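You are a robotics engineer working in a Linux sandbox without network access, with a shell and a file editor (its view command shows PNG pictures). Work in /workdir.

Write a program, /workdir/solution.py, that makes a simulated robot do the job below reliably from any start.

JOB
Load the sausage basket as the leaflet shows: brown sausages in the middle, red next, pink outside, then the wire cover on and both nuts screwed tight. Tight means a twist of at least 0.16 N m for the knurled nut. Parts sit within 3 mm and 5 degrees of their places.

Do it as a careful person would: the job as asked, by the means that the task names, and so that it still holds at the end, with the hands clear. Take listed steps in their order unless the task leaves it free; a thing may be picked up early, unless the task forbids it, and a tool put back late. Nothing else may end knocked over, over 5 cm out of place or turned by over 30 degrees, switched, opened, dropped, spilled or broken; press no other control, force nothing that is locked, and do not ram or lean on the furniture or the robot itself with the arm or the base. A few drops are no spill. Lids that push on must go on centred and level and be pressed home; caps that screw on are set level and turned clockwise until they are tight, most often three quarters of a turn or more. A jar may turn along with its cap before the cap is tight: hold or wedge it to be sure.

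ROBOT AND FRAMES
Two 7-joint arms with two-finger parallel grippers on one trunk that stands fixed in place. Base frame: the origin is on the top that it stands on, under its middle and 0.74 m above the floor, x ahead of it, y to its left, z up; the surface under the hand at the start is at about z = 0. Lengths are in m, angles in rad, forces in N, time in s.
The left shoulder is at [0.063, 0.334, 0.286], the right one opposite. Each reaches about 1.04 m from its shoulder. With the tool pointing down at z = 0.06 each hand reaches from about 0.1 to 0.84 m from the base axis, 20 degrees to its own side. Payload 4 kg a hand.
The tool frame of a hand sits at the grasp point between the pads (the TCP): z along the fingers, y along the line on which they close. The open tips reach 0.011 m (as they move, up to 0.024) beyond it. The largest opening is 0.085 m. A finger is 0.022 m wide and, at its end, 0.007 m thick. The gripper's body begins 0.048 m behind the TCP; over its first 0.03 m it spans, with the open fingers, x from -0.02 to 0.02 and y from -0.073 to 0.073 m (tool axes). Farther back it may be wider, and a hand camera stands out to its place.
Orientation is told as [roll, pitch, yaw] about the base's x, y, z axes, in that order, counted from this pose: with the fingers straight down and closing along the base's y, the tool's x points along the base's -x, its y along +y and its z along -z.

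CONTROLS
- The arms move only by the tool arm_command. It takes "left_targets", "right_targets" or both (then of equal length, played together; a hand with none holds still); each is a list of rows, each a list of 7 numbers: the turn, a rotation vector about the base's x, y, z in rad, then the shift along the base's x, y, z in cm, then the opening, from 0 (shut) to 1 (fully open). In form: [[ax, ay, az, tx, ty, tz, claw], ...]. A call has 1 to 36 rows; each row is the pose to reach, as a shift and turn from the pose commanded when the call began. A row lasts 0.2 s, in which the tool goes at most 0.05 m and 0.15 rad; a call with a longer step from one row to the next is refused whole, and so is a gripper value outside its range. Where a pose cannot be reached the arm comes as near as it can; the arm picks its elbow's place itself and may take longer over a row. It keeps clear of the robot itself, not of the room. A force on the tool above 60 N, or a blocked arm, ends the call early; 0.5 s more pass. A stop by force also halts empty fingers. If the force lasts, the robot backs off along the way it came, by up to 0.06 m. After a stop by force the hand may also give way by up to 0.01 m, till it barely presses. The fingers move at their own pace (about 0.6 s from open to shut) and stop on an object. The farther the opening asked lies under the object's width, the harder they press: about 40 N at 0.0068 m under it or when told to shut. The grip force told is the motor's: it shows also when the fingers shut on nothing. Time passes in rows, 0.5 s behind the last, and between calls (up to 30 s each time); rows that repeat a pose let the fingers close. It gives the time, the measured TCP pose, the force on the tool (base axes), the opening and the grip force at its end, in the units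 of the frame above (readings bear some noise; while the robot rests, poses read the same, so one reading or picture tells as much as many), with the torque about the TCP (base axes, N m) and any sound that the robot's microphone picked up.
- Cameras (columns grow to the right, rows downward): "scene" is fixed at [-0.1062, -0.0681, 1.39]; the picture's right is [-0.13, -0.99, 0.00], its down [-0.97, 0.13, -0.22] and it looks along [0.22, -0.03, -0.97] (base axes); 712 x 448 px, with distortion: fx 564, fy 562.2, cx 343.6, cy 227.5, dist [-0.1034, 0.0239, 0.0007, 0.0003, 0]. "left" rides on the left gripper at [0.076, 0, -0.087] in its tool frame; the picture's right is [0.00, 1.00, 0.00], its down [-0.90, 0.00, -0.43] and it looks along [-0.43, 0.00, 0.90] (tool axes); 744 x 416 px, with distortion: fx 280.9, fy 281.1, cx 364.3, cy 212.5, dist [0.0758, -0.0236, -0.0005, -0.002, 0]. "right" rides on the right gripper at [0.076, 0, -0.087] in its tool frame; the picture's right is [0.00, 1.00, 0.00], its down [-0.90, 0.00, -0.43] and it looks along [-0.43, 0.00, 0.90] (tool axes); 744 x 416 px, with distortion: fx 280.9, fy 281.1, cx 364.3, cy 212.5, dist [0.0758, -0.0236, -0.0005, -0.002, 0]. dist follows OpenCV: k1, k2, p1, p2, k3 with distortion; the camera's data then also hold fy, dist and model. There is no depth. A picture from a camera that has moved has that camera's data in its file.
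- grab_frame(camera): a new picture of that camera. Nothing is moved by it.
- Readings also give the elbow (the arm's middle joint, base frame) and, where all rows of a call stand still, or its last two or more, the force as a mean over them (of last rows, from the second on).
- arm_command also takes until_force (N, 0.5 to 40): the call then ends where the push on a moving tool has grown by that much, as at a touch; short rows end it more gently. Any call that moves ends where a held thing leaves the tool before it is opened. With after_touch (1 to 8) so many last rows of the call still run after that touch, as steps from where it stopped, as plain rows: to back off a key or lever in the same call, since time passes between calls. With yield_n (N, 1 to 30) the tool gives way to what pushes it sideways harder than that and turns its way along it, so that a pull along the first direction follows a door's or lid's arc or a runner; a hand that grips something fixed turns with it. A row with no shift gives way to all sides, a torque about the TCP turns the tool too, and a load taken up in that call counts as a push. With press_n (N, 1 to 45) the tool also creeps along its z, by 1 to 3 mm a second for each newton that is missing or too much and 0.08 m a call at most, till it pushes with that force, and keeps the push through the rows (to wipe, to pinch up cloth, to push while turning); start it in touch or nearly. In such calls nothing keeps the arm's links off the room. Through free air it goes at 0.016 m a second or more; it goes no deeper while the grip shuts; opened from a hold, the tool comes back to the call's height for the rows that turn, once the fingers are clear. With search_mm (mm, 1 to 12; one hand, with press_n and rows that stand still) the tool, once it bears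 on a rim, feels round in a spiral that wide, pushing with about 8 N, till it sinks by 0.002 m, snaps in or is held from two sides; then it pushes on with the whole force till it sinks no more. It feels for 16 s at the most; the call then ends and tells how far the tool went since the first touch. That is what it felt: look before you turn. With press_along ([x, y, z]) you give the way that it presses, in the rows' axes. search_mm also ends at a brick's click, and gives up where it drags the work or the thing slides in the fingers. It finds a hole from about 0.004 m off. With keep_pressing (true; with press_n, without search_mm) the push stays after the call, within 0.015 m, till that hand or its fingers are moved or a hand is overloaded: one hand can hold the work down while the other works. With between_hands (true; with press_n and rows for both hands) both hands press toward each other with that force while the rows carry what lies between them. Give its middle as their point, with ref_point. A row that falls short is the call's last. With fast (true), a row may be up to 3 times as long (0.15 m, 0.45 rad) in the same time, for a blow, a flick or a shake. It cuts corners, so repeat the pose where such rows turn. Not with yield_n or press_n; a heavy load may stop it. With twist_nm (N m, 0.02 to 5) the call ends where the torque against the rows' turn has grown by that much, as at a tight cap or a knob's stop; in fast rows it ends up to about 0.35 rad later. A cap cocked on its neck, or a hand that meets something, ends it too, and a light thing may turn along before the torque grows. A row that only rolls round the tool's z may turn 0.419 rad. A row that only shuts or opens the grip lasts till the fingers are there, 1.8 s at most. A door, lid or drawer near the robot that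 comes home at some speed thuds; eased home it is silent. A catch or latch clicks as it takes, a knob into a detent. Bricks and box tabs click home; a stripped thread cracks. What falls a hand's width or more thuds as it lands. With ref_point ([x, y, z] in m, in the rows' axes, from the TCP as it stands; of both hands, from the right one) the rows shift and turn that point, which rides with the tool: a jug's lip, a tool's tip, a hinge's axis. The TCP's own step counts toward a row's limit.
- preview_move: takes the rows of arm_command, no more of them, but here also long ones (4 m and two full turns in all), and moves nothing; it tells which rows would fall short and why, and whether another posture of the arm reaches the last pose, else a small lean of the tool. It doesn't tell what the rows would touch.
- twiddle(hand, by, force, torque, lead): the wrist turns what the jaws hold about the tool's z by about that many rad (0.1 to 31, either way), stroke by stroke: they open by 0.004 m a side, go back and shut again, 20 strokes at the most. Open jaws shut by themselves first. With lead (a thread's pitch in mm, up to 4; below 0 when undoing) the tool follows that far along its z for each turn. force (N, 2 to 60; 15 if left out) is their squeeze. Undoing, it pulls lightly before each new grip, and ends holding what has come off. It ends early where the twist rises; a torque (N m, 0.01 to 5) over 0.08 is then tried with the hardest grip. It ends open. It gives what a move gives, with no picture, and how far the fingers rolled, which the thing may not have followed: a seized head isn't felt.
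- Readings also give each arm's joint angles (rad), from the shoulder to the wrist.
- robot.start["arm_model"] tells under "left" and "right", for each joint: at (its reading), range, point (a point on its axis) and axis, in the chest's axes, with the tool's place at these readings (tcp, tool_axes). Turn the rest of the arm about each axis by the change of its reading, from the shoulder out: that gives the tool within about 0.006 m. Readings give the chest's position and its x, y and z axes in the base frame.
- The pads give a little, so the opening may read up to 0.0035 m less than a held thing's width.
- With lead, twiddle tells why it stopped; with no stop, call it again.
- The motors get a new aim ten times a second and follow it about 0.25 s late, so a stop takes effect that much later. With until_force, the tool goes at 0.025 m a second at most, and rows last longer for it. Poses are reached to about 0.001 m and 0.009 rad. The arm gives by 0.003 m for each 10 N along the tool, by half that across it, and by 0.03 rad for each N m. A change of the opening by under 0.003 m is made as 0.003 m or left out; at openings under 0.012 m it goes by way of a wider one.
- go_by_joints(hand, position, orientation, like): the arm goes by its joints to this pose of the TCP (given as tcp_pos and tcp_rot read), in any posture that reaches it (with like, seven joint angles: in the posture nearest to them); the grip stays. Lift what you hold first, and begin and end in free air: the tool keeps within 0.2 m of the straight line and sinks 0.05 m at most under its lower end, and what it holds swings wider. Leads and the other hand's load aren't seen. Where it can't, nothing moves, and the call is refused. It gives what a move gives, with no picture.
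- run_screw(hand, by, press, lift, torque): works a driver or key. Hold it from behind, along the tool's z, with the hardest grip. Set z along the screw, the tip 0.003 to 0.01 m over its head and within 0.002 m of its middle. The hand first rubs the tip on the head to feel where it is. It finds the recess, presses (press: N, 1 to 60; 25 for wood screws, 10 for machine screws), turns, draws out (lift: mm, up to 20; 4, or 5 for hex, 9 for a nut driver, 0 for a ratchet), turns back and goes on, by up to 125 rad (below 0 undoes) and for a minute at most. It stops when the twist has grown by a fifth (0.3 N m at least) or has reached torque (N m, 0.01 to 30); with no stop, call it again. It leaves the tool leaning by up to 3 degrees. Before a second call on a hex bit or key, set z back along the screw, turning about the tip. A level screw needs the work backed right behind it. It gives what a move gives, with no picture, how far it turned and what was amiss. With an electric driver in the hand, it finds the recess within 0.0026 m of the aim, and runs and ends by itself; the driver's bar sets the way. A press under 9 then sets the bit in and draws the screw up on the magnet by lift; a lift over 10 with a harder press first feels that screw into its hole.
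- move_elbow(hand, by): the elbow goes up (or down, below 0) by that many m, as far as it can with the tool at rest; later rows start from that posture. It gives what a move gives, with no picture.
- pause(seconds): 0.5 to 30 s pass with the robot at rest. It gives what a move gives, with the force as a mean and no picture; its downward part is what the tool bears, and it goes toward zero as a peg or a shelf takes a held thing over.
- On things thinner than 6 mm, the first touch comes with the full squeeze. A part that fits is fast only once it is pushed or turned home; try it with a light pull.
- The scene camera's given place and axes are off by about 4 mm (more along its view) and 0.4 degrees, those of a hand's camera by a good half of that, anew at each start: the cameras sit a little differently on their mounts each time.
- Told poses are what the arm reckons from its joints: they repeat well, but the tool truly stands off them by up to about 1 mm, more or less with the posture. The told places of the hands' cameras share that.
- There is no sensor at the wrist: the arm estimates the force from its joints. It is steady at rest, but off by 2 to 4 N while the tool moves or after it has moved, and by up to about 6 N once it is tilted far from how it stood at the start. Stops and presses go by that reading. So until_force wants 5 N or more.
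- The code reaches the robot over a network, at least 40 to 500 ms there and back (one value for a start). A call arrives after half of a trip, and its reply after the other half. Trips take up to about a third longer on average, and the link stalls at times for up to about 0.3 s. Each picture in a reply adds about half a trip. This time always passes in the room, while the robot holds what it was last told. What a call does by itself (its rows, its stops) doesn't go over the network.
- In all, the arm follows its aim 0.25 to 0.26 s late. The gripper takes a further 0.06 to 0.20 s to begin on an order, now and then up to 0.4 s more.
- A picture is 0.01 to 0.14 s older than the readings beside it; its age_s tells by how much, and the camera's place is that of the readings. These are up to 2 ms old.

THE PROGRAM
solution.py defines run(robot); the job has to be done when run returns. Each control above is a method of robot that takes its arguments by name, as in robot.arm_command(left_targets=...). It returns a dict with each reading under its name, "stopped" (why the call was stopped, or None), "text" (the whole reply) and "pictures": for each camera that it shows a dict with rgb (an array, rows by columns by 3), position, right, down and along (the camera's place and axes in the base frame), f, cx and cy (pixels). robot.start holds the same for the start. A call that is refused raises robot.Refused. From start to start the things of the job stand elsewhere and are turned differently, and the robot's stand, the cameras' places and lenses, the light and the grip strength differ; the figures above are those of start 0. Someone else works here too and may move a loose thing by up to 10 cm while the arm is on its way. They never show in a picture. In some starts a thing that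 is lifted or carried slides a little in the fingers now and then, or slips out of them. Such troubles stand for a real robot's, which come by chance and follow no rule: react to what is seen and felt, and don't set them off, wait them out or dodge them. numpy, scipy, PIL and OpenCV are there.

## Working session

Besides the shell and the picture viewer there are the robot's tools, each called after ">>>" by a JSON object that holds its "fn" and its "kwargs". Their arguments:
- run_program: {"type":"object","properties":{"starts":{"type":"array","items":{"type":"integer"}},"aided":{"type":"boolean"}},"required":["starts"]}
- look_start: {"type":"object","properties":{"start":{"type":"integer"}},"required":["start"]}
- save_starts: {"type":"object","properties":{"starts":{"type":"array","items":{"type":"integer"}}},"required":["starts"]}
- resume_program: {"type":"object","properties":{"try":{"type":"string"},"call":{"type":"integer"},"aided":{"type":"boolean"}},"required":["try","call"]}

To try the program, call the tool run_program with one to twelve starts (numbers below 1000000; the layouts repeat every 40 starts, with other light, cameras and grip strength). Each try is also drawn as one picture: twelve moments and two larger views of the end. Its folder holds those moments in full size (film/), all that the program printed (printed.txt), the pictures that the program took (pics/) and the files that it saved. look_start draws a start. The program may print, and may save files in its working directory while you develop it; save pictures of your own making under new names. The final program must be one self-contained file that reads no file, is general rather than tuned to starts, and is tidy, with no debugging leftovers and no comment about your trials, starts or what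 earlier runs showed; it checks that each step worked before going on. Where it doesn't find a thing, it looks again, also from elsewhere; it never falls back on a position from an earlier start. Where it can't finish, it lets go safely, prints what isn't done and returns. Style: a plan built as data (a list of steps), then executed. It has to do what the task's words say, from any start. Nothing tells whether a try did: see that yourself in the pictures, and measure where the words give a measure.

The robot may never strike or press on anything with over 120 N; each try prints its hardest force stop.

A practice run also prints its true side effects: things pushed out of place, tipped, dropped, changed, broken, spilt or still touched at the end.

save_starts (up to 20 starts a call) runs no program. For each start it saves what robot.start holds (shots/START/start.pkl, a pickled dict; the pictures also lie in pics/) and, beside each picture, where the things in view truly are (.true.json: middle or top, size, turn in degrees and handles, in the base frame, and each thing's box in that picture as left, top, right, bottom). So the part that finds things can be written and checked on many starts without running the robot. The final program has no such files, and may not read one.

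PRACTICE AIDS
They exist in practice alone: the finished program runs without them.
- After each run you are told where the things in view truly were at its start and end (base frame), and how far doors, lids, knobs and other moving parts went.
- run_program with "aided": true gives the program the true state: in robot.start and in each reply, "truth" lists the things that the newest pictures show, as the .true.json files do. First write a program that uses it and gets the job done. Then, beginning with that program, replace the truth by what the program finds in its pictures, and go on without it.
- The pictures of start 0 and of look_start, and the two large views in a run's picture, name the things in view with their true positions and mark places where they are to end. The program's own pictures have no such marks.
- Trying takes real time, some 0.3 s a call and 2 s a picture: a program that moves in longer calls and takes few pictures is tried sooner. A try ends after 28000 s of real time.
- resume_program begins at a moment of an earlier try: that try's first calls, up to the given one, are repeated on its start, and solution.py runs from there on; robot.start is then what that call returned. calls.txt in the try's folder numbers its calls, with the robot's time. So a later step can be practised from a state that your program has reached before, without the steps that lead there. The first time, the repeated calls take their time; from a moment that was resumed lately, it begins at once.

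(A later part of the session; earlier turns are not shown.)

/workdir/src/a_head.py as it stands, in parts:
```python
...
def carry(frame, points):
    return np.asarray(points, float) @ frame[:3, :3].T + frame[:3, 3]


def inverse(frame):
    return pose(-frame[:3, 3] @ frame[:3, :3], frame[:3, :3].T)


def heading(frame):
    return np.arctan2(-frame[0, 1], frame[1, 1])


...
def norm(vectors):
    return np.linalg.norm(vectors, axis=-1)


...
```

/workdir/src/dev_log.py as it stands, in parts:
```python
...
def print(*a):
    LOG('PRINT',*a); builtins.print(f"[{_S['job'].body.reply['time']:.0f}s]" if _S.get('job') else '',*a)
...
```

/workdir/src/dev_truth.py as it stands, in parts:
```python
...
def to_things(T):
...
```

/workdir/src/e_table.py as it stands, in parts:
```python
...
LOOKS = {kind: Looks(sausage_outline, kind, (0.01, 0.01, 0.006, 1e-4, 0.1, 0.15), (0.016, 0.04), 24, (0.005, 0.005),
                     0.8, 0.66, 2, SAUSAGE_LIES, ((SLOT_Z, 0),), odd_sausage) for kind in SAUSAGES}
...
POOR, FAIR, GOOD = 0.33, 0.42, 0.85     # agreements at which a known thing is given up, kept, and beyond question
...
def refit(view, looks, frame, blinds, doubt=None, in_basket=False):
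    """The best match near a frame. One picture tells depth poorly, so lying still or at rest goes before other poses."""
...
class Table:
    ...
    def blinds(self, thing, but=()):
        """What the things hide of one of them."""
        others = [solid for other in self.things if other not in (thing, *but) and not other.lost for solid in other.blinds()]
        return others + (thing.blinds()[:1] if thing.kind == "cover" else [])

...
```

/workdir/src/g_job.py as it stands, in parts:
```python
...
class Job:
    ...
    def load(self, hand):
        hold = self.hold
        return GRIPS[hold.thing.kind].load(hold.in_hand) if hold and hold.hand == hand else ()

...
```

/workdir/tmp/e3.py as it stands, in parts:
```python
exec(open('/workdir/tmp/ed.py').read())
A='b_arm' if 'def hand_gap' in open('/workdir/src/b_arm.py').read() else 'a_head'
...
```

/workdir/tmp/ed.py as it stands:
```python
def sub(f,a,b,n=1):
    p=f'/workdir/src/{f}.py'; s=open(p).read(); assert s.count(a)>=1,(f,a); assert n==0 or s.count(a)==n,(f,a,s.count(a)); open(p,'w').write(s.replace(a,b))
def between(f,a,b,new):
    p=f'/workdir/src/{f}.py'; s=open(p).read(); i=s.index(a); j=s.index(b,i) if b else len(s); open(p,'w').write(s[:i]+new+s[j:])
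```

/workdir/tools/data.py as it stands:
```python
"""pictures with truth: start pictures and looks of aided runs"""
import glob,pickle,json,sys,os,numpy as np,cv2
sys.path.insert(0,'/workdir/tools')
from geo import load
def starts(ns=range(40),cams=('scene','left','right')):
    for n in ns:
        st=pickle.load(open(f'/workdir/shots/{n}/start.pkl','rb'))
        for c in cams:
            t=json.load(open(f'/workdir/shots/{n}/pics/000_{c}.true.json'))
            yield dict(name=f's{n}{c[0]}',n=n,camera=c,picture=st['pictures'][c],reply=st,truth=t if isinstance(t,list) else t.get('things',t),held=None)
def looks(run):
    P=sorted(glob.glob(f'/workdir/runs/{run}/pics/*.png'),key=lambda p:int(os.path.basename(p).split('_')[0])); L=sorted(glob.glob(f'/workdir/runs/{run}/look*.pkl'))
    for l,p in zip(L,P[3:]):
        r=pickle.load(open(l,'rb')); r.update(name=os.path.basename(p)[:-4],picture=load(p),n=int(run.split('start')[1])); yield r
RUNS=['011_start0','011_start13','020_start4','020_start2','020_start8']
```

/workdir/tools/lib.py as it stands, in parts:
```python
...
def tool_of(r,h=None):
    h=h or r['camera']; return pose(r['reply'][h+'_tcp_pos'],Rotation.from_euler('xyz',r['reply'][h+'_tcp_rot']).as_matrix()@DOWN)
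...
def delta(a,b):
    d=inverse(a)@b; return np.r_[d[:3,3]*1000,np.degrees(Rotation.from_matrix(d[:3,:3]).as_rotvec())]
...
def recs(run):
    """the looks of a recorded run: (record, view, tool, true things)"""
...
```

```bash
cd /workdir; grep -n "" runs/036_start64/log.txt | awk -F: '$1>60' | cut -c1-220 | sed -n 1,130p
```

```text
61:  look30 r t301 z0.06 miss[] co(1.3,0.3,0.7,0.4°) ba(-2.4,-1.2,0.0,-0.4°) pi(1.3,0.0,-0.2,-0.3°)
62:  lower short 0.2
63:take right pink open 0.0218 F 9.4 cost 0.0 pitch -0.0
64:  held a 0.69 s 0.88 [ 0.3 -0.1  0.4] -0.1
65:  look31 r t316 z0.15 miss[] co(-0.5,-0.5,0.7,-0.0°) ba(-1.7,-0.0,-0.2,-0.1°) pi*(0.2,0.6,-0.3,-0.8°)
66:  held a 0.73 s 0.86 [-0.   0.   0.1] -0.0
67:  look32 r t319 z0.07 miss[] ba(-1.0,-0.3,-0.1,0.2°) pi*(0.7,0.8,-0.0,0.1°)
68:  lower short 1.4
69:withdraw []
70:  look33 r t332 z0.25 miss[] ba(0.8,-0.4,-0.5,0.2°)
71:inspect br[-19.2  -1.8  27.3]P re[-56.6  -1.   27.6]P br[19.7 -0.8 26.2]P re[57.9  1.3 25. ]P pi[94.7  1.2 25.5]P
72:  look34 l t348 z0.13 miss[] pi(-0.5,0.7,-0.4,0.1°)
73:  look35 l t350 z0.06 miss[] pi(-0.2,0.2,-0.5,0.2°)
74:  lower short -0.0
75:take left pink open 0.0218 F 10.8 cost 0.3 pitch 0.43
76:  held a 0.69 s 0.77 [-0.3  0.1 -0.2] 0.0
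77:  look36 l t369 z0.14 miss[] co(-0.5,-0.5,0.7,-0.0°) ba(0.6,0.1,-0.8,0.1°) pi*(-0.5,-0.3,-0.1,-0.7°)
78:  held a 0.76 s 0.79 [-0.  -0.  -0.1] -0.0
79:  look37 l t372 z0.07 miss[] ba(0.5,-0.1,-0.6,-0.0°) pi*(0.1,-0.3,-0.5,-0.7°)
80:  lower short 1.6
81:withdraw []
82:  look38 l t386 z0.22 miss[] co(1.3,-0.1,0.7,0.2°) ba(0.5,-0.6,-0.9,0.0°)
83:inspect br[-19.3  -0.9  27.3]P re[-57.4  -0.   27.7]P pi[-94.8  -0.5  25.7]P br[19.7 -0.3 26.2]P re[57.7  1.5 25.1]P pi[94.6  1.5 25.6]P
84:  look39 l t394 z0.15 miss[] co(-0.4,1.0,0.4,0.2°) ba(-2.3,0.7,-0.3,0.1°)
85:  look40 l t397 z0.08 miss[] co(-0.6,0.5,-0.1,0.3°) ba(-0.7,2.8,0.3,1.2°)
86:  lower short -0.3
87:take left cover open 0.0181 F 40.8 cost 0.1 pitch -0.0
88:  held a 0.77 s 0.37 [-0.1  0.3  0.4] -0.1
89:  look41 l t410 z0.19 miss[] co*(-0.8,-0.6,0.7,0.1°)
90:  held a 0.78 s 0.39 [-0.1 -0.   0.2] 0.0
91:  look42 l t414 z0.11 miss[] co*(-0.2,0.8,0.3,0.2°)
92:   stop arm_command stopped in row 5 (left hand): the force on the tool changed by as much
93:   stop arm_command stopped in row 2 (left hand): the force on the tool changed by as much
94:  lower short 14.6
95:  held a 0.77 s 0.39 [-0.  -0.1  0. ] -0.0
96:  look43 l t422 z0.11 miss[] co*(0.3,0.0,0.3,0.2°)
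97:   stop arm_command stopped in row 4 (left hand): the force on the tool changed by as much
98:   stop arm_command stopped in row 2 (left hand): the force on the tool changed by as much
99:  lower short 14.7
100:  held a 0.75 s 0.38 [-0. -0.  0.] -0.0
101:  look44 l t430 z0.11 miss[] co*(-0.6,0.4,1.0,0.2°)
102:   stop arm_command stopped in row 6 (left hand): the force on the tool changed by as much
103:   stop arm_command stopped in row 3 (left hand): the force on the tool changed by as much
104:  lower short 14.3
105:  held a 0.77 s 0.39 [ 0.1 -0.  -0. ] -0.1
106:  look45 l t439 z0.11 miss[] co*(-0.9,0.7,1.2,0.1°)
107:   stop arm_command stopped in row 5 (left hand): the force on the tool changed by as much
108:   stop arm_command stopped in row 3 (left hand): the force on the tool changed by as much
109:  lower short 14.3
110:  held a 0.78 s 0.37 [ 0.2 -0.  -0.1] -0.1
111:  look46 l t446 z0.11 miss[] co*(0.2,0.6,0.7,0.1°)
112:   stop arm_command stopped in row 6 (left hand): the force on the tool changed by as much
113:   stop arm_command stopped in row 3 (left hand): the force on the tool changed by as much
114:  lower short 13.3
115:  held a 0.78 s 0.38 [-0.3  0.   0.4] 0.1
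116:  look47 l t454 z0.11 miss[] co*(-0.1,-0.3,1.1,-0.2°)
117:   stop arm_command stopped in row 5 (left hand): the force on the tool changed by as much
118:   stop arm_command stopped in row 3 (left hand): the force on the tool changed by as much
119:  lower short 14.6
120:  held a 0.76 s 0.39 [ 0.1 -0.1 -0.1] -0.0
121:  look48 l t463 z0.11 miss[] co*(-0.0,0.2,1.2,-0.6°)
122:   stop arm_command stopped in row 5 (left hand): the force on the tool changed by as much
123:   stop arm_command stopped in row 3 (left hand): the force on the tool changed by as much
124:  lower short 13.9
125:PRINT set_down cover
126:PRINT no free spot for the cover
127:  held a 0.64 s 0.38 [-0.7 -0.2 -0. ] -0.2
128:  look49 l t485 z0.19 miss[] co*(-0.8,-0.0,0.4,0.1°)
129:  held a 0.67 s 0.38 [-0.3  0.1  0.3] -0.1
130:  look50 l t488 z0.11 miss[] co*(-0.4,1.2,0.5,0.1°)
131:   stop arm_command stopped in row 5 (left hand): the force on the tool changed by as much
132:   stop arm_command stopped in row 5 (left hand): the force on the tool changed by as much
133:  lower short 2.2
134:withdraw []
135:  look51 l t505 z0.21 miss[] co(-0.8,-1.1,-0.5,-0.7°) ba(-0.3,4.4,-0.0,0.2°)
136:inspect co[-4.3  0.2 39. ]
137:  look52 l t509 z0.22 miss[] co(-1.4,-1.1,-0.5,-0.6°) ba(-1.7,-1.5,-0.7,0.2°)
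138:inspect co[ 1.5 -0.2 39.7]
139:  look53 l t512 z0.23 miss[] co(-1.5,-0.5,-0.9,-0.6°) ba(-1.9,-0.9,-0.7,0.1°)
140:inspect co[ 1.4 -0.2 39.3]P
141:  look54 r t533 z0.13 miss[] ba(0.8,-0.5,-0.4,0.2°) nu(0.3,1.2,-0.1)
142:  look55 r t536 z0.06 miss[] ba(1.3,-0.9,-0.4,0.3°) nu(0.0,1.2,-0.1)
143:  lower short -0.7
144:take right nut open 0.0248 F 40.9 cost 0.1 pitch -0.0
145:  held a 0.79 s 1.0 [ 0.  -0.   0.1] -0.0
146:  look56 r t548 z0.18 miss[] ba(0.3,-0.2,-0.3,0.3°) nu*(0.7,1.4,0.8)
147:  held a 0.8 s 1.0 [-0.   0.   0.1] -0.0
148:  look57 r t551 z0.10 miss[] ba(-1.1,-1.3,-1.0,0.2°) nu*(0.8,0.3,-0.5)
149:   stop arm_command stopped in row 8 (right hand): the force on the tool changed by as muc
150:  lower short -0.1
151:  thread True
152:withdraw [(0.08, False)]
153:  look58 r t570 z0.23 miss[] ba(0.3,-0.1,-3.7,0.4°)
154:inspect nu[130.5   0.2  54.8]
155:  look59 l t586 z0.13 miss[] nu(-0.4,0.5,-0.7)
156:  look60 l t589 z0.05 miss[] nu(-0.2,0.4,-0.7)
157:  lower short -0.2
158:take left nut open 0.0248 F 41.3 cost 0.2 pitch 0.3
159:  held a 0.8 s 1.0 [-0.1  0.   0.2] -0.0
160:  look61 l t601 z0.17 miss[] ba(0.0,1.4,-3.2,0.2°) nu*(-0.6,-0.4,-0.1)
161:  held a 0.78 s 1.0 [-0.1  0.1  0.3] -0.0
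162:  look62 l t604 z0.10 miss[] nu*(-0.2,-0.5,-0.4)
163:   stop arm_command stopped in row 8 (left hand): the force on the tool changed by as much
164:   stop arm_command stopped in row 2 (left hand): the force on the tool changed by as much
165:  lower short 5.0
166:  thread True
167:withdraw [(0.08, False), (0.08, False)]
168:  look63 l t624 z0.22 miss[] ba(0.3,0.4,-3.1,-0.1°)
169:inspect nu[-129.1    0.3   54.8] nu[129.    0.1  54.8]
170:  look64 l t634 z0.17 miss[] nu(-0.8,0.1,0.1)
171:  look65 l t636 z0.10 miss[] nu(-0.4,-0.5,0.1)
172:  lower short -0.1
173:   stop arm_command stopped in row 2 (left hand): the torque grew by the amount asked; the
174:   stop arm_command stopped in row 2 (left hand): the torque grew by the amount asked; the
175:withdraw [(6.39, True), (0.08, False)]
176:  look66 l t830 z0.23 miss[] ba(1.4,0.3,-2.6,-0.4°)
177:inspect nu[-126.8    0.5   54. ] nu[129.4  -0.   54.9]
178:  look67 r t847 z0.17 miss[] ba(0.3,0.1,-2.2,-0.1°) nu(-0.1,0.7,-3.9)
179:  look68 r t850 z0.10 miss[] ba(0.3,-0.8,-1.8,-0.1°) nu(0.1,1.1,0.2)
180:  lower short -0.0
181:   stop arm_command stopped in row 2 (right hand): the torque grew by the amount asked; th
182:   stop arm_command stopped in row 2 (right hand): the torque grew by the amount asked; th
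183:withdraw [(6.39, True), (6.55, True)]
184:  look69 r t1051 z0.24 miss[] ba(0.6,0.0,0.2,0.0°)
185:inspect nu[-125.3   -1.6   53.9] nu[129.1   0.1  52.3]
186:PRINT looks 69 cpu 96
```

```bash
cd /workdir; cat tmp/why.py; cat tmp/pics.py; cat tools/lib.py; cat tools/endstate.py
```

```text
"""why a true thing is not admitted in the looks of a run: why.py run kind first last"""
exec(open('/workdir/tools/lib.py').read())
run,kind,a,b=sys.argv[1],sys.argv[2],int(sys.argv[3]),int(sys.argv[4]); ims=[]
st=pickle.load(open(f'/workdir/runs/{run}/rec.pkl','rb'))[0][2]; T=Table(View(st['pictures']['scene']))
for r in recs(run):
    if not a<=r['i']<=b: continue
    things=to_things(r['truth'])[0]; v=r['view'](); L=LOOKS[kind]
    for t in things:
        if t.kind!=kind or t.place[2]>0.023 and kind in SAUSAGES: continue
        bl=r['bl']+[s for u in things if u is not t for s in u.blinds()]; m=refit(v,L,t.frame,bl)
        op=v.sees(T.cells+0.015*Z,r['bl'])&(norm(T.cells-v.eye)<0.62)&(unit(v.eye-T.cells)[...,2]>0.45)
        c=likely_frames(v,L,T.cells,op,L.planes[0],30); k=[i for i,f in enumerate(c) if norm((f[:3,3]-t.place)[:2])<0.02]
        print(r['i'],t.place*1000,f'd{norm(t.place-v.eye):.2f} a{m.agreement:.2f} s{m.share:.2f} doubt{m.doubt*1000:.1f}',kind in SAUSAGES and sausage_colour(v,m.frame,bl),'rank',k,len(c))
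        if m.share>0.7:
            p=v.project(t.place[None])[0].astype(int); w=int(np.clip(.07*281/norm(t.place-v.eye),10,200)); im=cv2.resize(zoom(r['picture']['rgb'],*(p-w),2*w,2*w,1,1),(200,200)); cv2.putText(im,str(r['i']),(2,14),0,0.5,(255,0,0),1)
            mat=(np.clip(np.atleast_3d(v.materials[L.material])[...,0],0,1)*255).astype(np.uint8); ims+=[im,cv2.resize(zoom(np.dstack([mat]*3),*(p-w),2*w,2*w,1,1),(200,200))]
sheet(ims[:24],6)
exec(open('/workdir/tools/lib.py').read())
ims=[]
for spec in sys.argv[1:]:
    run,I=spec.split(':'); I=list(map(int,I.split(',')))
    for r in recs(run):
        if r['i'] in I: im=cv2.resize(r['picture']['rgb'],(558,312),interpolation=cv2.INTER_AREA); cv2.putText(im,f"{r['i']}{r['camera'][0]}",(2,16),0,0.6,(255,0,0),2); ims.append(im)
sheet(ims,2)
import sys,os,time; sys.path.insert(0,'/workdir/tools')
for _f in os.environ.get('SRC','a_head b_arm c_things d_view e_table dev_truth').split(): exec(compile(open(f'/workdir/src/{_f}.py').read(),_f,'exec'))
from data import *
np.set_printoptions(precision=2,suppress=True,linewidth=200)
def tool_of(r,h=None):
    h=h or r['camera']; return pose(r['reply'][h+'_tcp_pos'],Rotation.from_euler('xyz',r['reply'][h+'_tcp_rot']).as_matrix()@DOWN)
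def draw(view,im,outline,frame,blinds=(),s=1,org=(0,0),col=(0,255,0)):
    line=outline(carry(inverse(frame),view.eye)); P=carry(frame,line[:,0]); seen=view.sees(P,blinds,0.001); uv=view.project(P)
    for p,k in zip(uv,seen):
        if p[0]>-50: cv2.circle(im,tuple(np.round(((p-org+0.5)*s-0.5)*16).astype(int).tolist()),14,col if k else (255,0,255),-1,cv2.LINE_AA,4)
def zoom(rgb,x0,y0,w,h,s,g=0.75):
    im=cv2.copyMakeBorder(rgb,300,300,300,300,cv2.BORDER_CONSTANT)[y0+300:y0+h+300,x0+300:x0+w+300]
    return cv2.resize((255*(im/255.)**g).astype(np.uint8),None,fx=s,fy=s,interpolation=cv2.INTER_CUBIC)
def sheet(ims,cols,f='/workdir/tmp/g.png'):
    while len(ims)%cols: ims.append(np.zeros_like(ims[0]))
    cv2.imwrite(f,np.vstack([np.hstack(ims[i:i+cols]) for i in range(0,len(ims),cols)])[...,::-1])
def delta(a,b):
    d=inverse(a)@b; return np.r_[d[:3,3]*1000,np.degrees(Rotation.from_matrix(d[:3,:3]).as_rotvec())]
def resid(view,outline,material,frame,blinds=(),R=4):
    """per point: place, way out, offset of the nearest clear edge in mm, strength"""
    line=outline(carry(inverse(frame),view.eye)); seen=view.sees(carry(frame,line[:,0]),blinds,0.001); places,along,out=np.moveaxis(line[seen],1,0)
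    if not seen.any(): return np.zeros((0,3,3)),np.zeros(0),np.zeros(0),np.zeros((0,3)),np.zeros(0,int)
    pixels=view.project(carry(frame,places)); flows=np.stack([view.project(carry(frame,places+1e-5*a))-pixels for a in np.eye(3)],-1)/1e-5
    n=unit(np.einsum("nij,nj->ni",flows,along)@[[0,1],[-1,0]]); n*=np.sign(np.einsum("ni,nij,nj->n",n,flows,out))[:,None]; g=np.einsum("ni,nij->nj",n,flows)
    o=np.arange(-2*R-6,2*R+7)/2; e=view.edges(material,pixels[:,None]+o[:,None]*n[:,None],4); k=(e*np.exp(-.5*(o/R*1.5)**2)).argmax(1); w=e*(abs(o-o[k][:,None])<=1)
    return line[seen],(w@o)/(w.sum(1)+1e-9)/norm(g)*1000,e[np.arange(len(k)),k],unit(g),np.nonzero(seen)[0]
def calib(n):
    st=pickle.load(open(f'/workdir/shots/{n}/start.pkl','rb')) if n<40 else None; out={}
    for h in HANDS:
        v=View(st['pictures'][h]); T=tool_of(dict(reply=st),h); loc=inverse(v.frame)@T; line=pad_outline(st[h+'_opening'])
        L=np.stack([carry(loc,line[:,0]),line[:,1]@loc[:3,:3].T,line[:,2]@loc[:3,:3].T],1)
        m=max([match(v,lambda e:L,None,moved(v.frame,np.r_[dx,dy,0,0,0,0]),[.004]*3+[.004]*3,[],0.005) for dx in(0,.003,-.003) for dy in(0,.003,-.003)],key=lambda m:m.agreement)
        out[h]=(inverse(m.frame@loc)@v.frame,inverse(m.frame)@v.frame)
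    return out
LOOK={'basket':(basket_outline,'dark',[.008,.008,.002,.006,.006,.05]),'cover':(cover_outline,'pale',[.008,.008,.002,.01,.01,.05]),'nut':(nut_outline,'brass',[.008,.008,.002,.01,.01,1e-4])}
LOOK.update({k:(sausage_outline,k,[.008,.008,.005,1e-4,.1,.15]) for k in SAUSAGES})
def scenes(runs=RUNS,which=0):
    for run in runs:
        M=calib(int(run.split('start')[1])%40)
        for r in looks(run):
            h=r['camera']
            if h=='scene': continue
            T=tool_of(r); v=View(r['picture'],T@M[h][0] if which==0 else Camera(r['picture']).frame@M[h][1])
            bl=finger_blinds(T,r['reply'][h+'_opening'])+TRUNK+[s for a in HANDS for s in ARMS[a].solids(np.array(r['reply'][a+'_joint angles']))[:2 if a==h else 5]]
            things=to_things(r['truth'])[0]
            for t in things:
                t.held=bool(r['held']) and r['held'][1]==t.kind and norm(carry(t.frame,GRIPS[t.kind].middle*Z)-carry(T,0.02*Z))<0.03
                t.bl=bl+[s for u in things if u is not t for s in u.blinds()]+(t.solids()[1:] if t.kind=='cover' else [])
            r['run']=run; yield r,v,T,things
def recs(run):
    """the looks of a recorded run: (record, view, tool, true things)"""
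    R=pickle.load(open(f'/workdir/runs/{run}/rec.pkl','rb')); st=R[0][2]; reply=st; n=0
    M={h:true_mount(st['pictures'][h],tool_of(dict(reply=st),h),st[h+'_opening']) for h in HANDS}
    for name,k,rep in R[1:]:
        if isinstance(rep,str): continue
        if name!='grab_frame': reply=rep; continue
        n+=1; h=k['camera']; r=dict(camera=h,reply=reply,picture=rep['pictures'][h],truth=rep.get('truth',[]),name=f'{run}:{n}',i=n,run=run)
        r['bl']=finger_blinds(tool_of(r),reply[h+'_opening'])+TRUNK+[s for a in HANDS for s in ARMS[a].solids(np.array(reply[a+'_joint angles']))[:2 if a==h else 5]]
        r['view']=lambda r=r,h=h:View(r['picture'],tool_of(r)@M[h]); yield r
"""offsets of the parts from their seats: from an aided run's last truth, or from pasted text on stdin"""
import sys,re,pickle,numpy as np
SEAT={'beef':(0.019,0.026),'chorizo':(0.057,0.026),'pork':(0.095,0.026),'wire':(0,0.061),'knurled':(0.127,0.0515)}
def report(name,T):
    B=[t for t in T if t[0]=='sausage'][0]; P=[t for t in T if t[0] in SEAT]; best=None
    for yaw in B[2]+np.linspace(-.5,.5,11):
        a=np.radians(yaw); R=np.array([[np.cos(a),np.sin(a)],[-np.sin(a),np.cos(a)]]); out=[]
        for k,c,y in P:
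            p=R@(np.array(c[:2])-B[1][:2]); e=np.array([abs(p[0])-SEAT[k][0],p[1],c[2]-SEAT[k][1]])*1000
            out.append((k[:4]+'+-'[int(p[0]<0)],np.linalg.norm(e),0 if k=='knurled' else abs((y-B[2]+90)%180-90),e))
        s=sum(o[1]**2 for o in out if o[0][0] in'kw')+1e-3*abs(yaw-B[2])
        if best is None or s<best[0]: best=(s,out)
    out=best[1]; ok=len({o[0] for o in out})==9 and all(o[1]<3 and o[2]<5 for o in out)
    print(name,'OK ' if ok else 'BAD',len(out),f'max {max(o[1] for o in out):.1f} mm {max(o[2] for o in out):.0f} deg',*[f'{o[0]}{o[3].round(1)}' for o in out if o[1]>2])
if len(sys.argv)>1:
    for run in sys.argv[1:]:
        R=pickle.load(open(f'{run}/rec.pkl','rb')); T=[r['truth'] for n,k,r in R if n=='grab_frame'][-1]
        try: report(run,[(t['name'].split()[0],t['centre'],t['yaw']) for t in T])
        except Exception as e: print(run,'??',e)
else:
    for line in sys.stdin:
        if ':' not in line: continue
        name,rest=line.split(':',1); T=[]
        for part in rest.split(';'):
            w=part.split(); T.append(({k[0]:k for k in [*SEAT,'sausage']}[w[0][0]],[float(x)/1000 for x in w[1:4]],float(w[4]) if len(w)>4 else 0))
        report(name,T)
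```

```bash
cd /workdir; export OMP_NUM_THREADS=1; python tmp/pics.py 036_start64:40,41,42,50; cat > tmp/b64.py <<'E'
exec(open('/workdir/tools/lib.py').read())
for r in recs('036_start64'):
    if r['i'] in (38,39,40,41,42,43,49,50,51,52):
        things=to_things(r['truth'])[0]; v=r['view']()
        for t in things:
            if t.kind=='basket':
                bl=r['bl']+[s for u in things if u is not t for s in u.blinds()]
                m=refit(v,LOOKS['basket'],t.frame,bl,0.002)
                print(r['i'],t.place*1000,round(np.degrees(heading(t.frame)),1),f'a{m.agreement:.2f} s{m.share:.2f} doubt{m.doubt*1000:.1f}',delta(t.frame,m.frame))
E
python tmp/b64.py
```

```text
Traceback (most recent call last):
  File "/workdir/tmp/pics.py", line 5, in <module>
    for r in recs(run):
             ~~~~^^^^^
  File "<string>", line 58, in recs
  File "<string>", line 6, in tool_of
KeyError: 'scene_tcp_pos'
Traceback (most recent call last):
  File "/workdir/tmp/b64.py", line 2, in <module>
    for r in recs('036_start64'):
             ~~~~^^^^^^^^^^^^^^^
  File "<string>", line 58, in recs
  File "<string>", line 6, in tool_of
KeyError: 'scene_tcp_pos'
```

View /workdir/tmp/g.png

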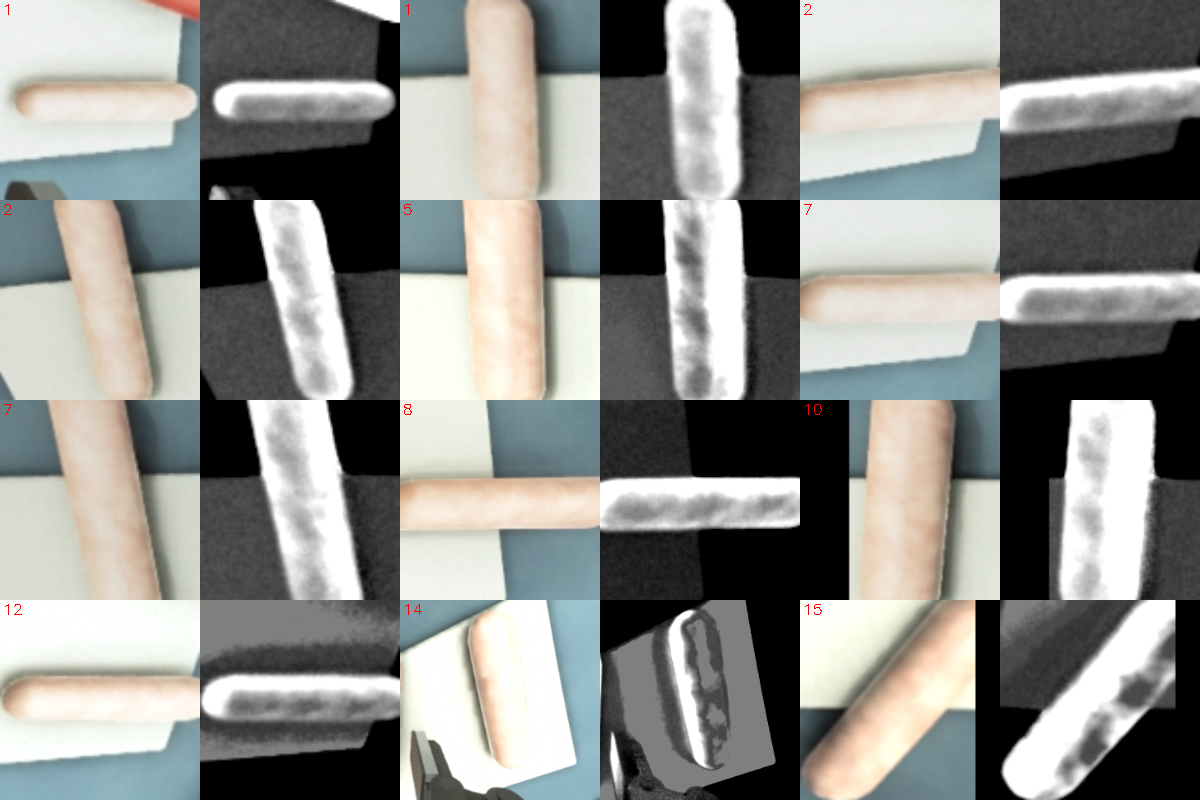

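```bash
cd /workdir; export OMP_NUM_THREADS=1; python - <<'E'
exec(open('/workdir/tmp/ed.py').read())
p='/workdir/tools/lib.py'; s=open(p).read()
s=s.replace("n+=1; h=k['camera']; r=dict","n+=1; h=k['camera']\n        if h=='scene': continue\n        r=dict")
open(p,'w').write(s)
E
python tmp/pics.py 036_start64:40,41,42,50; python tmp/b64.py
```

```text
38 [237. -74.   0.] -97.0 a0.76 s0.59 doubt1.3 [ 0.52  0.5  -0.67  0.04  0.05  0.04]
39 [237. -74.   0.] -97.0 a0.78 s0.53 doubt1.3 [-0.26 -2.12  0.08  0.03  0.04  0.09]
40 [237. -74.   0.] -97.0 a0.59 s0.26 doubt1.6 [-2.23 -1.06  0.25 -0.06  0.05  1.12]
41 [237. -74.   0.] -97.0 a0.53 s0.10 doubt1.3 [ 0.08 -1.79 -0.35 -0.    0.02  0.04]
42 [237. -74.   0.] -97.0 a0.49 s0.18 doubt10.0 [ 0.   -0.97 -0.25  0.01  0.05 -0.06]
43 [237. -74.   0.] -97.0 a0.53 s0.19 doubt10.0 [ 0.   -0.97  0.08  0.02 -0.13 -0.36]
49 [237. -74.   0.] -97.0 a0.58 s0.10 doubt1.3 [ 2.12 -0.5  -0.18 -0.01 -0.02  0.1 ]
50 [237. -74.   0.] -97.0 a0.57 s0.21 doubt10.0 [-0.22 -0.54 -0.45 -0.03  0.04 -0.08]
51 [237. -74.   0.] -97.0 a0.73 s0.61 doubt1.4 [ 1.22 -0.58 -0.85 -0.18  0.02  0.06]
52 [237. -74.   0.] -97.0 a0.77 s0.52 doubt1.4 [ 1.62 -1.51 -0.44  0.    0.04  0.27]
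```

View /workdir/tmp/g.png

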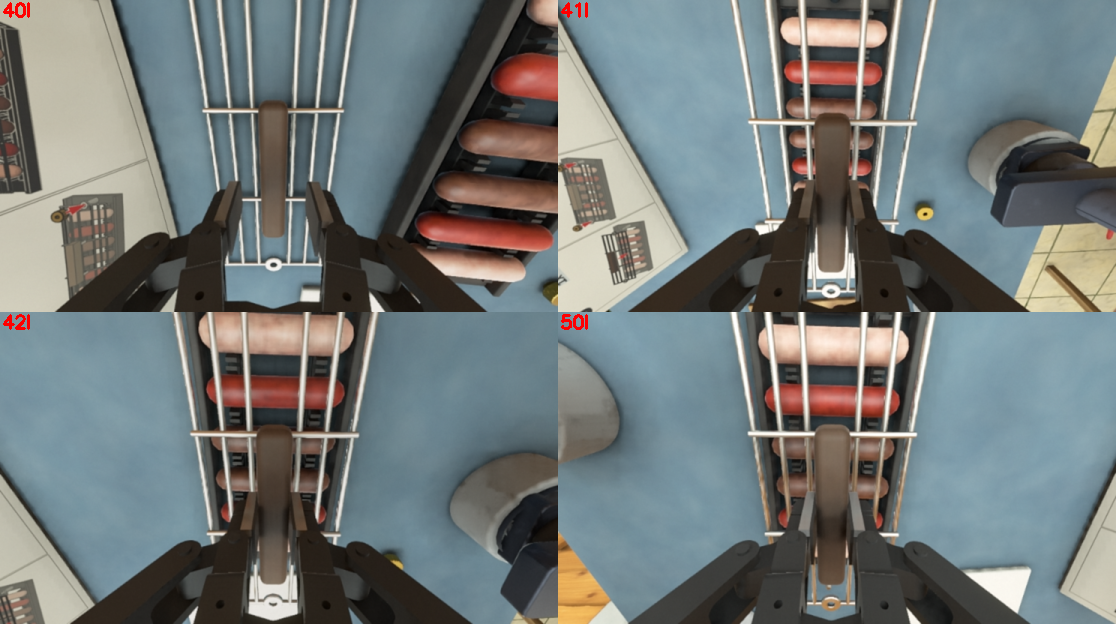

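```bash
cd /workdir; export OMP_NUM_THREADS=1; cat > tmp/bstat.py <<'E'
exec(open('/workdir/tools/lib.py').read())
import glob
out=[]
runs=sorted(os.path.basename(p) for p in glob.glob('/workdir/runs/03[156]_*'))[int(sys.argv[1])::2]
for run in runs:
    try:
      for r in recs(run):
        things=to_things(r['truth'])[0]; B=[t for t in things if t.kind=='basket']
        if not B: continue
        t=B[0]; v=r['view'](); T=tool_of(r)
        bl=r['bl']+[s for u in things if u is not t for s in u.blinds()]
        m=refit(v,LOOKS['basket'],t.frame,bl,0.002)
        if m.share<0.1 or m.agreement<FAIR: continue
        held=[u.kind for u in things if u is not t and norm(u.place+ (0.035*Z if u.kind=='cover' else 0)-carry(T,0.015*Z))<0.025 and r['reply'][r['camera']+'_grip_force']>3]
        loc=carry(inverse(v.frame),t.place); off=np.degrees(np.arctan2(norm(loc[:2]),loc[2]))
        out.append((run,r['i'],held[0] if held else '',m.agreement,m.share,m.doubt,off,norm(loc),*delta(t.frame,m.frame)))
    except Exception as e: print(run,e)
pickle.dump(out,open(f'/workdir/tmp/bstat{sys.argv[1]}.pkl','wb'))
E
(python tmp/bstat.py 0 & python tmp/bstat.py 1; wait) 2>&1 | tail; for f in runs/03[156]_*/log.txt; do awk -v f=$f '/^take .* cover/{c=1;n=0} c&&/lower short/{n++; s=s" "$3} c&&/^withdraw/{print f,s; c=0; s=""}' $f; done | cut -c6-100
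```

```text
031_start1/log.txt  2.1
031_start25/log.txt  3.9
031_start29/log.txt  1.8
031_start31/log.txt  3.1
031_start9/log.txt  3.4
035_start43/log.txt  3.3
035_start45/log.txt  2.7
035_start46/log.txt  2.3
035_start47/log.txt  2.6
035_start51/log.txt  10.9 3.3
035_start52/log.txt  1.8
035_start54/log.txt  4.1
035_start55/log.txt  3.9
035_start56/log.txt  2.7
036_start50/log.txt  2.0
036_start57/log.txt  2.8
036_start58/log.txt  2.8
036_start59/log.txt  14.9 3.8
036_start60/log.txt  3.3
036_start61/log.txt  2.0
036_start62/log.txt  3.3
036_start64/log.txt  14.6 14.7 14.3 14.3 13.3 14.6 13.9 2.2
036_start66/log.txt  2.3
036_start67/log.txt  3.2
```

```bash
cd /workdir; cat > tmp/bs2.py <<'E'
import pickle,numpy as np
D=pickle.load(open('tmp/bstat0.pkl','rb'))+pickle.load(open('tmp/bstat1.pkl','rb'))
H=np.array([d[2] for d in D]); A=np.array([d[3:] for d in D])
a,s,db,off,dist=A[:,:5].T; ex,ey,ez=A[:,5:8].T; yaw=A[:,10]
end=np.hypot(ex,abs(ey)+abs(yaw)*2.2)
def row(n,k):
    if k.sum()>3: print(f'{n:28s} n{k.sum():4d} rms x{np.sqrt((ex[k]**2).mean()):.2f} y{np.sqrt((ey[k]**2).mean()):.2f} z{np.sqrt((ez[k]**2).mean()):.2f} yaw{np.sqrt((yaw[k]**2).mean()):.2f} end {np.sqrt((end[k]**2).mean()):.2f} p95 {np.percentile(end[k],95):.1f} doubt {np.median(db[k])*1000:.1f}')
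ok=db<0.004
for h in set(H): row('held '+h,(H==h)&ok); row('held(nolen) '+h,(H==h)&~ok)
e=(H=='')&ok
for lo,hi in((.1,.2),(.2,.3),(.3,.4),(.4,.5),(.5,1)): row(f'share {lo}',e&(s>=lo)&(s<hi))
for lo,hi in((0,15),(15,25),(25,35),(35,45),(45,90)): row(f'off {lo}',e&(off>=lo)&(off<hi))
for lo,hi in((0,.18),(.18,.24),(.24,.3),(.3,.36),(.36,.45),(.45,1)): row(f'dist {lo}',e&(dist>=lo)&(dist<hi))
for lo,hi in((.4,.5),(.5,.6),(.6,.7),(.7,1)): row(f'agr {lo}',e&(a>=lo)&(a<hi))
E
python tmp/bs2.py
```

```text
held                         n 808 rms x1.01 y1.03 z0.45 yaw0.36 end 1.95 p95 3.1 doubt 1.3
held(nolen)                  n  14 rms x0.87 y1.56 z0.13 yaw0.36 end 2.38 p95 3.8 doubt 10.1
held red                     n 102 rms x0.81 y0.88 z0.40 yaw0.36 end 1.72 p95 2.6 doubt 0.9
held cover                   n  20 rms x0.87 y0.93 z0.29 yaw0.39 end 1.85 p95 2.7 doubt 1.3
held(nolen) cover            n  18 rms x0.32 y0.70 z0.26 yaw0.37 end 1.35 p95 2.0 doubt 10.0
held pink                    n  96 rms x0.84 y0.84 z0.45 yaw0.34 end 1.69 p95 2.7 doubt 1.0
held nut                     n 103 rms x1.04 y0.83 z0.39 yaw0.31 end 1.76 p95 2.6 doubt 1.2
held brown                   n 106 rms x0.67 y0.76 z0.55 yaw0.34 end 1.55 p95 2.7 doubt 0.9
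share 0.1                    n  96 rms x1.26 y1.23 z0.17 yaw0.39 end 2.34 p95 3.5 doubt 1.8
share 0.2                    n  89 rms x1.46 y1.06 z0.23 yaw0.37 end 2.23 p95 3.6 doubt 1.4
share 0.3                    n  70 rms x1.11 y1.11 z0.19 yaw0.33 end 2.06 p95 3.2 doubt 1.3
share 0.4                    n 131 rms x0.90 y0.95 z0.40 yaw0.36 end 1.82 p95 3.0 doubt 1.3
share 0.5                    n 378 rms x0.84 y0.98 z0.54 yaw0.35 end 1.82 p95 2.9 doubt 1.3
off 0                        n  76 rms x1.05 y0.93 z0.49 yaw0.36 end 1.90 p95 2.9 doubt 1.4
off 15                       n 393 rms x0.80 y0.91 z0.56 yaw0.35 end 1.74 p95 2.8 doubt 1.3
off 25                       n 128 rms x0.94 y1.05 z0.36 yaw0.32 end 1.86 p95 2.7 doubt 1.3
off 35                       n 131 rms x1.11 y1.23 z0.18 yaw0.39 end 2.25 p95 3.2 doubt 1.5
off 45                       n  80 rms x1.64 y1.22 z0.22 yaw0.40 end 2.52 p95 4.1 doubt 1.6
dist 0.18                    n  49 rms x1.00 y0.98 z0.23 yaw0.38 end 1.94 p95 2.7 doubt 1.0
dist 0.24                    n 132 rms x1.15 y1.00 z0.31 yaw0.36 end 2.01 p95 3.0 doubt 1.2
dist 0.3                     n 471 rms x0.88 y0.94 z0.53 yaw0.35 end 1.81 p95 3.0 doubt 1.3
dist 0.36                    n 137 rms x1.10 y1.29 z0.34 yaw0.38 end 2.28 p95 3.7 doubt 1.8
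dist 0.45                    n  16 rms x2.00 y1.13 z0.41 yaw0.33 end 2.54 p95 4.1 doubt 2.1
agr 0.4                      n  20 rms x1.02 y1.07 z0.21 yaw0.39 end 2.09 p95 3.4 doubt 1.4
agr 0.5                      n  54 rms x1.50 y1.04 z0.35 yaw0.38 end 2.28 p95 3.3 doubt 1.4
agr 0.6                      n 150 rms x1.01 y1.18 z0.42 yaw0.38 end 2.15 p95 3.2 doubt 1.4
agr 0.7                      n 584 rms x0.95 y0.98 z0.47 yaw0.35 end 1.86 p95 2.9 doubt 1.3
```

```bash
cd /workdir; export OMP_NUM_THREADS=1; cat > tmp/offs.py <<'E'
import sys,pickle,numpy as np,glob
SEAT={'beef':0.019,'chorizo':0.057,'pork':0.095}
E=[]
for run in sys.argv[1:]:
    R=pickle.load(open(f'{run}/rec.pkl','rb')); T=[r['truth'] for n,k,r in R if n=='grab_frame'][-1]
    T=[(t['name'].split()[0],np.array(t['centre']),t['yaw']) for t in T]
    N=[t[1] for t in T if t[0]=='knurled']; B=[t for t in T if t[0]=='sausage'][0]
    if len(N)<2 or abs(np.linalg.norm(N[0]-N[1])-0.254)>0.003: continue
    c=(N[0]+N[1]+B[1])/3; ax=(N[0]-N[1])[:2]; ax/=np.linalg.norm(ax); ay=np.array([-ax[1],ax[0]])
    row=sorted((round((t[1]-c)[:2]@ax*1000,1),round((t[1]-c)[:2]@ay*1000,1),t[0]) for t in T if t[0] in SEAT)
    print(run[5:],*[f'{k[0]}({abs(x)-SEAT[k]*1000:+.1f},{y:+.1f})' for x,y,k in row]); E+=[(abs(x)-SEAT[k]*1000,y) for x,y,k in row]
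E=np.array(E); print(len(E),'rms',np.sqrt((E**2).mean(0)),'max',abs(E).max(0),'>2:',(np.hypot(*E.T)>2).mean())
E
python tmp/offs.py runs/03[156]_*; grep -h inspect runs/036_start66/log.txt | cut -c1-200; grep -E "\*|lower" runs/036_start66/log.txt | cut -c1-160 | head -40
```

```text
031_start1 p(-1.0,-0.5) c(-1.0,+0.1) b(-1.0,-0.3) b(+1.0,-0.7) c(+0.0,-0.1) p(+0.0,-1.5)
031_start25 p(-0.3,-0.5) c(+0.7,-1.6) b(+0.5,-0.7) b(+0.6,-2.0) c(+0.8,-1.1) p(-1.0,-0.1)
031_start29 p(+1.0,+0.8) c(+1.0,+0.4) b(+0.0,-0.1) b(+0.0,-0.6) c(+0.0,-0.0) p(-1.0,-0.4)
031_start31 p(+0.0,-1.3) c(-0.1,-1.0) b(+0.8,-1.6) b(+0.5,+1.6) c(-0.7,-2.0) p(+0.5,-0.8)
inspect
inspect br[-19.1   0.6  25.8]P
inspect br[18.8 -0.4 27.3]P br[-19.1   0.4  25.8]P
inspect br[18.4 -0.6 27.3]P re[57.1 -2.2 27.6] br[-19.    0.2  25.9]P
inspect br[18.  -0.  27.4]P re[56.5 -1.5 27.6] br[-19.    0.6  25.9]P
inspect br[18.   0.4 27.4]P re[56.7 -1.  27.6]P br[-18.9   1.   26. ]P
inspect br[18.3  0.2 27.4]P re[56.7 -1.4 27.6]P br[-18.8   0.8  26.1]P
inspect br[18.2 -0.  27.4]P re[56.6 -1.6 27.6]P br[-18.5   0.7  26.1]P
inspect br[18.2  0.3 27.4]P re[56.6 -1.3 27.6]P br[-18.8   0.8  26.2]P
inspect br[18.1  1.2 27.4]P re[56.6 -0.2 27.6]P br[-18.3   1.5  26.2]P re[-57.   -0.4  25.7]P
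inspect pi[-94.9  -1.1  24.9]P br[18.3  0.7 27.4]P re[56.9 -0.9 27.6]P br[-18.2   1.2  26.2]P re[-57.9  -1.2  25.7]P
inspect pi[-95.3  -1.7  25. ]P br[18.1 -0.6 27.4]P re[56.6 -2.3 27.5]P br[-18.3  -0.1  27.3]P pi[94.  -0.1 27. ]P re[-57.7  -2.3  27.3]P
inspect co[-0.6 -1.2 39.6]
inspect co[-0.7 -1.1 39.2]P
inspect nu[-126.5    1.2   58.5]
inspect nu[-126.6   -1.2   58.4]
inspect nu[-126.7   -0.5   57.6] nu[126.2  -0.8  57.2]
inspect nu[-128.8    0.6   51.6] nu[126.7   0.2  57.2]
inspect nu[-126.8    0.2   51.5] nu[127.8   1.6  51.7]
  lower short -0.2
  look5 r t74 z0.14 miss[] ba(-0.6,0.3,-0.8,0.1°) br*(-0.4,-0.1,0.2,-0.2°)
  look6 r t77 z0.07 miss[] ba(-0.6,0.1,-0.3,-0.1°) br*(-1.9,0.4,-0.6,-0.2°)
  lower short 1.7
  lower short -0.4
  look10 l t130 z0.14 miss[] ba(-0.4,-0.5,-1.1,-0.1°) br*(-0.7,-0.3,-1.0,0.3°)
  look11 l t133 z0.07 miss[] ba(-0.3,-0.3,-0.8,-0.0°) br*(-1.6,0.3,-1.5,-0.1°)
  lower short 0.8
  lower short -0.0
  look15 l t183 z0.13 miss[] ba(-1.5,-0.2,-0.4,0.5°) re*(0.1,0.1,3.6,0.2°)
  look16 l t186 z0.07 miss[] ba(-0.8,-0.2,-1.0,0.0°) re*(0.2,-0.4,3.0,-0.3°)
  lower short 5.2
  lower short -0.0
  lower short -0.2
  lower short -0.1
  lower short 0.0
  look34 r t382 z0.15 miss[] co(0.4,-0.4,-0.7,-0.5°) ba(-0.8,-0.4,-0.4,0.0°) re*(0.4,0.4,-0.1,7.1°)
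  look35 r t385 z0.07 miss[] ba(-1.6,-0.4,-0.0,0.1°) re*(-0.1,0.2,-0.1,7.2°)
  lower short 1.6
  lower short -0.0
  look39 r t422 z0.15 miss[] co(0.2,-0.1,-0.7,-0.5°) pi*(-0.7,0.1,0.5,0.2°) ba(-1.1,-0.2,0.2,0.4°)
  look40 r t425 z0.07 miss[] pi*(-0.9,0.4,-0.9,0.2°) ba(-1.0,-0.8,0.3,0.1°)
  lower short 0.8
  lower short 0.1
  look44 l t473 z0.15 miss[] co(0.5,-0.4,-0.8,-0.5°) ba(1.0,0.1,-1.5,-0.0°) pi*(-0.5,0.5,-0.2,-0.4°)
  look45 l t476 z0.07 miss[] co(0.5,0.3,-0.8,-0.5°) ba(0.3,0.5,-1.4,-0.2°) pi*(-1.3,0.7,-0.4,0.1°)
  lower short 3.0
  lower short -0.4
  look49 l t509 z0.19 miss[] co*(-0.5,0.4,0.9,-0.4°)
  look50 l t511 z0.11 miss[] co*(-0.3,0.0,1.0,-0.4°)
  lower short 2.3
  lower short -0.0
  look55 r t560 z0.18 miss[] nu*(-0.6,0.1,-0.5) ba(-0.5,-0.3,-0.3,0.2°)
  look56 r t562 z0.10 miss[] nu*(-0.6,0.4,-0.3) ba(-0.8,-1.2,-0.2,0.1°)
  lower short 3.8
  lower short -0.1
  look63 l t631 z0.18 miss[] ba(-0.1,-1.2,-1.2,0.3°) nu*(-1.3,-0.3,-0.3)
  look64 l t633 z0.10 miss[] ba(0.7,-0.2,-1.3,0.4°) nu*(-1.3,-0.3,-1.0)
  lower short 2.4
  lower short -0.2Traceback (most recent call last):
  File "/workdir/tmp/offs.py", line 7, in <module>
    N=[t[1] for t in T if t[0]=='knurled']; B=[t for t in T if t[0]=='sausage'][0]
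                                              ~~~~~~~~~~~~~~~~~~~~~~~~~~~~~~~~~^^^
IndexError: list index out of range
```

```bash
cd /workdir; export OMP_NUM_THREADS=1; python tmp/offs.py $(ls -d runs/03[156]_* | grep -v -e 031_start36 -e 035_start50)
```

```text
031_start1 p(-1.0,-0.5) c(-1.0,+0.1) b(-1.0,-0.3) b(+1.0,-0.7) c(+0.0,-0.1) p(+0.0,-1.5)
031_start25 p(-0.3,-0.5) c(+0.7,-1.6) b(+0.5,-0.7) b(+0.6,-2.0) c(+0.8,-1.1) p(-1.0,-0.1)
031_start29 p(+1.0,+0.8) c(+1.0,+0.4) b(+0.0,-0.1) b(+0.0,-0.6) c(+0.0,-0.0) p(-1.0,-0.4)
031_start31 p(+0.0,-1.3) c(-0.1,-1.0) b(+0.8,-1.6) b(+0.5,+1.6) c(-0.7,-2.0) p(+0.5,-0.8)Traceback (most recent call last):
  File "/workdir/tmp/offs.py", line 7, in <module>
    N=[t[1] for t in T if t[0]=='knurled']; B=[t for t in T if t[0]=='sausage'][0]
                                              ~~~~~~~~~~~~~~~~~~~~~~~~~~~~~~~~~^^^
IndexError: list index out of range
```

```bash
cd /workdir; export OMP_NUM_THREADS=1; sed -i "s/T=\[r\['truth'\] for n,k,r in R if n=='grab_frame'\]\[-1\]/T=[r.get('truth',[]) for n,k,r in R if n=='grab_frame'][-1]\n    if len(T)<9: continue/" tmp/offs.py; python tmp/offs.py $(ls -d runs/03[156]_* | grep -v -e 031_start36 -e 035_start50)
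```

```text
031_start1 p(-1.0,-0.5) c(-1.0,+0.1) b(-1.0,-0.3) b(+1.0,-0.7) c(+0.0,-0.1) p(+0.0,-1.5)
031_start25 p(-0.3,-0.5) c(+0.7,-1.6) b(+0.5,-0.7) b(+0.6,-2.0) c(+0.8,-1.1) p(-1.0,-0.1)
031_start29 p(+1.0,+0.8) c(+1.0,+0.4) b(+0.0,-0.1) b(+0.0,-0.6) c(+0.0,-0.0) p(-1.0,-0.4)
031_start31 p(+0.0,-1.3) c(-0.1,-1.0) b(+0.8,-1.6) b(+0.5,+1.6) c(-0.7,-2.0) p(+0.5,-0.8)
035_start43 p(-1.0,-0.7) c(-1.0,+0.6) b(+0.0,-0.1) b(+0.0,+0.1) c(+1.0,+0.5) p(+0.0,-0.3)
035_start45 p(-0.5,+0.3) c(+0.3,+0.0) b(+0.0,-1.2) b(+0.1,-0.4) c(+0.2,+0.3) p(-0.4,-1.0)
035_start46 p(-0.3,-0.9) c(-0.3,+1.6) b(+0.4,+0.2) b(-0.3,+0.8) c(-0.1,+0.4) p(+0.0,+1.0)
035_start47 p(-1.0,+0.8) c(+0.0,+0.7) b(+0.0,+0.6) b(+0.0,+1.4) c(+1.1,-1.6) p(+0.0,+0.2)
035_start51 p(+0.0,-0.3) c(-1.0,-0.2) b(+0.0,-0.2) b(+0.0,-1.1) c(+1.0,-0.1) p(+0.0,+1.0)
035_start52 p(+0.1,+1.0) c(-0.9,+0.5) b(+1.1,-0.7) b(+0.0,-1.2) c(+0.3,+2.4) p(-0.8,+0.1)
035_start54 p(+0.0,-0.2) c(+0.0,-1.3) b(+1.0,-1.5) b(+0.0,-0.6) c(+0.0,-0.7) p(+0.0,-0.8)
035_start55 p(+0.6,-1.2) c(+0.3,-0.0) b(+0.3,-1.8) b(-1.0,-0.5) c(+0.1,-1.3) p(-0.6,-1.0)
035_start56 p(-0.1,-0.3) c(+0.7,-1.3) b(+1.2,-0.3) b(+0.1,-0.6) c(-0.4,+0.4) p(-0.2,-0.7)
036_start50 p(+0.3,+0.3) c(+1.3,+1.9) b(+0.0,-0.3) b(-0.9,-0.7) c(+0.1,+1.0) p(-0.9,+1.7)
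036_start57 p(-1.0,+0.0) c(+0.0,-0.8) b(+0.0,-0.6) b(+1.0,+0.6) c(+1.0,-0.2) p(+0.1,-1.0)
036_start58 p(+0.0,-0.5) c(+0.0,-0.1) b(+0.0,+1.3) b(+0.0,-0.3) c(+0.0,-0.9) p(+0.0,-0.5)
036_start59 p(+0.0,-1.0) c(+0.0,-1.0) b(+0.0,-1.0) b(+0.0,-1.0) c(+0.0,+1.0) p(+0.0,+0.0)
036_start60 p(-0.4,+1.2) c(+0.5,-0.3) b(+0.3,-1.0) b(+0.1,-0.7) c(-0.5,+0.8) p(-1.3,+0.2)
036_start61 p(+0.0,+0.7) c(+0.1,-0.8) b(+0.0,-0.3) b(+0.0,-0.7) c(+0.1,+0.8) p(+0.0,-1.7)
036_start62 p(-0.5,+1.6) c(-0.2,-1.1) b(-0.6,-0.6) b(-0.1,-0.3) c(-0.6,-1.0) p(-0.3,-0.6)
036_start64 p(-0.4,-0.2) c(+0.4,+0.2) b(+0.0,-1.3) b(+0.1,+0.3) c(+0.2,+1.8) p(+0.5,+1.3)
036_start66 p(-0.9,-2.5) c(-1.0,-2.1) b(-1.0,+0.3) b(+0.0,-0.3) c(+0.0,-1.9) p(+0.0,-0.5)
036_start67 p(-0.9,-0.7) c(+0.0,+1.2) b(+0.0,+0.2) b(+0.0,+0.1) c(+1.1,+1.1) p(-1.0,+0.1)
138 rms [0.56427458 0.95492621] max [1.3 2.5] >2: 0.043478260869565216
```

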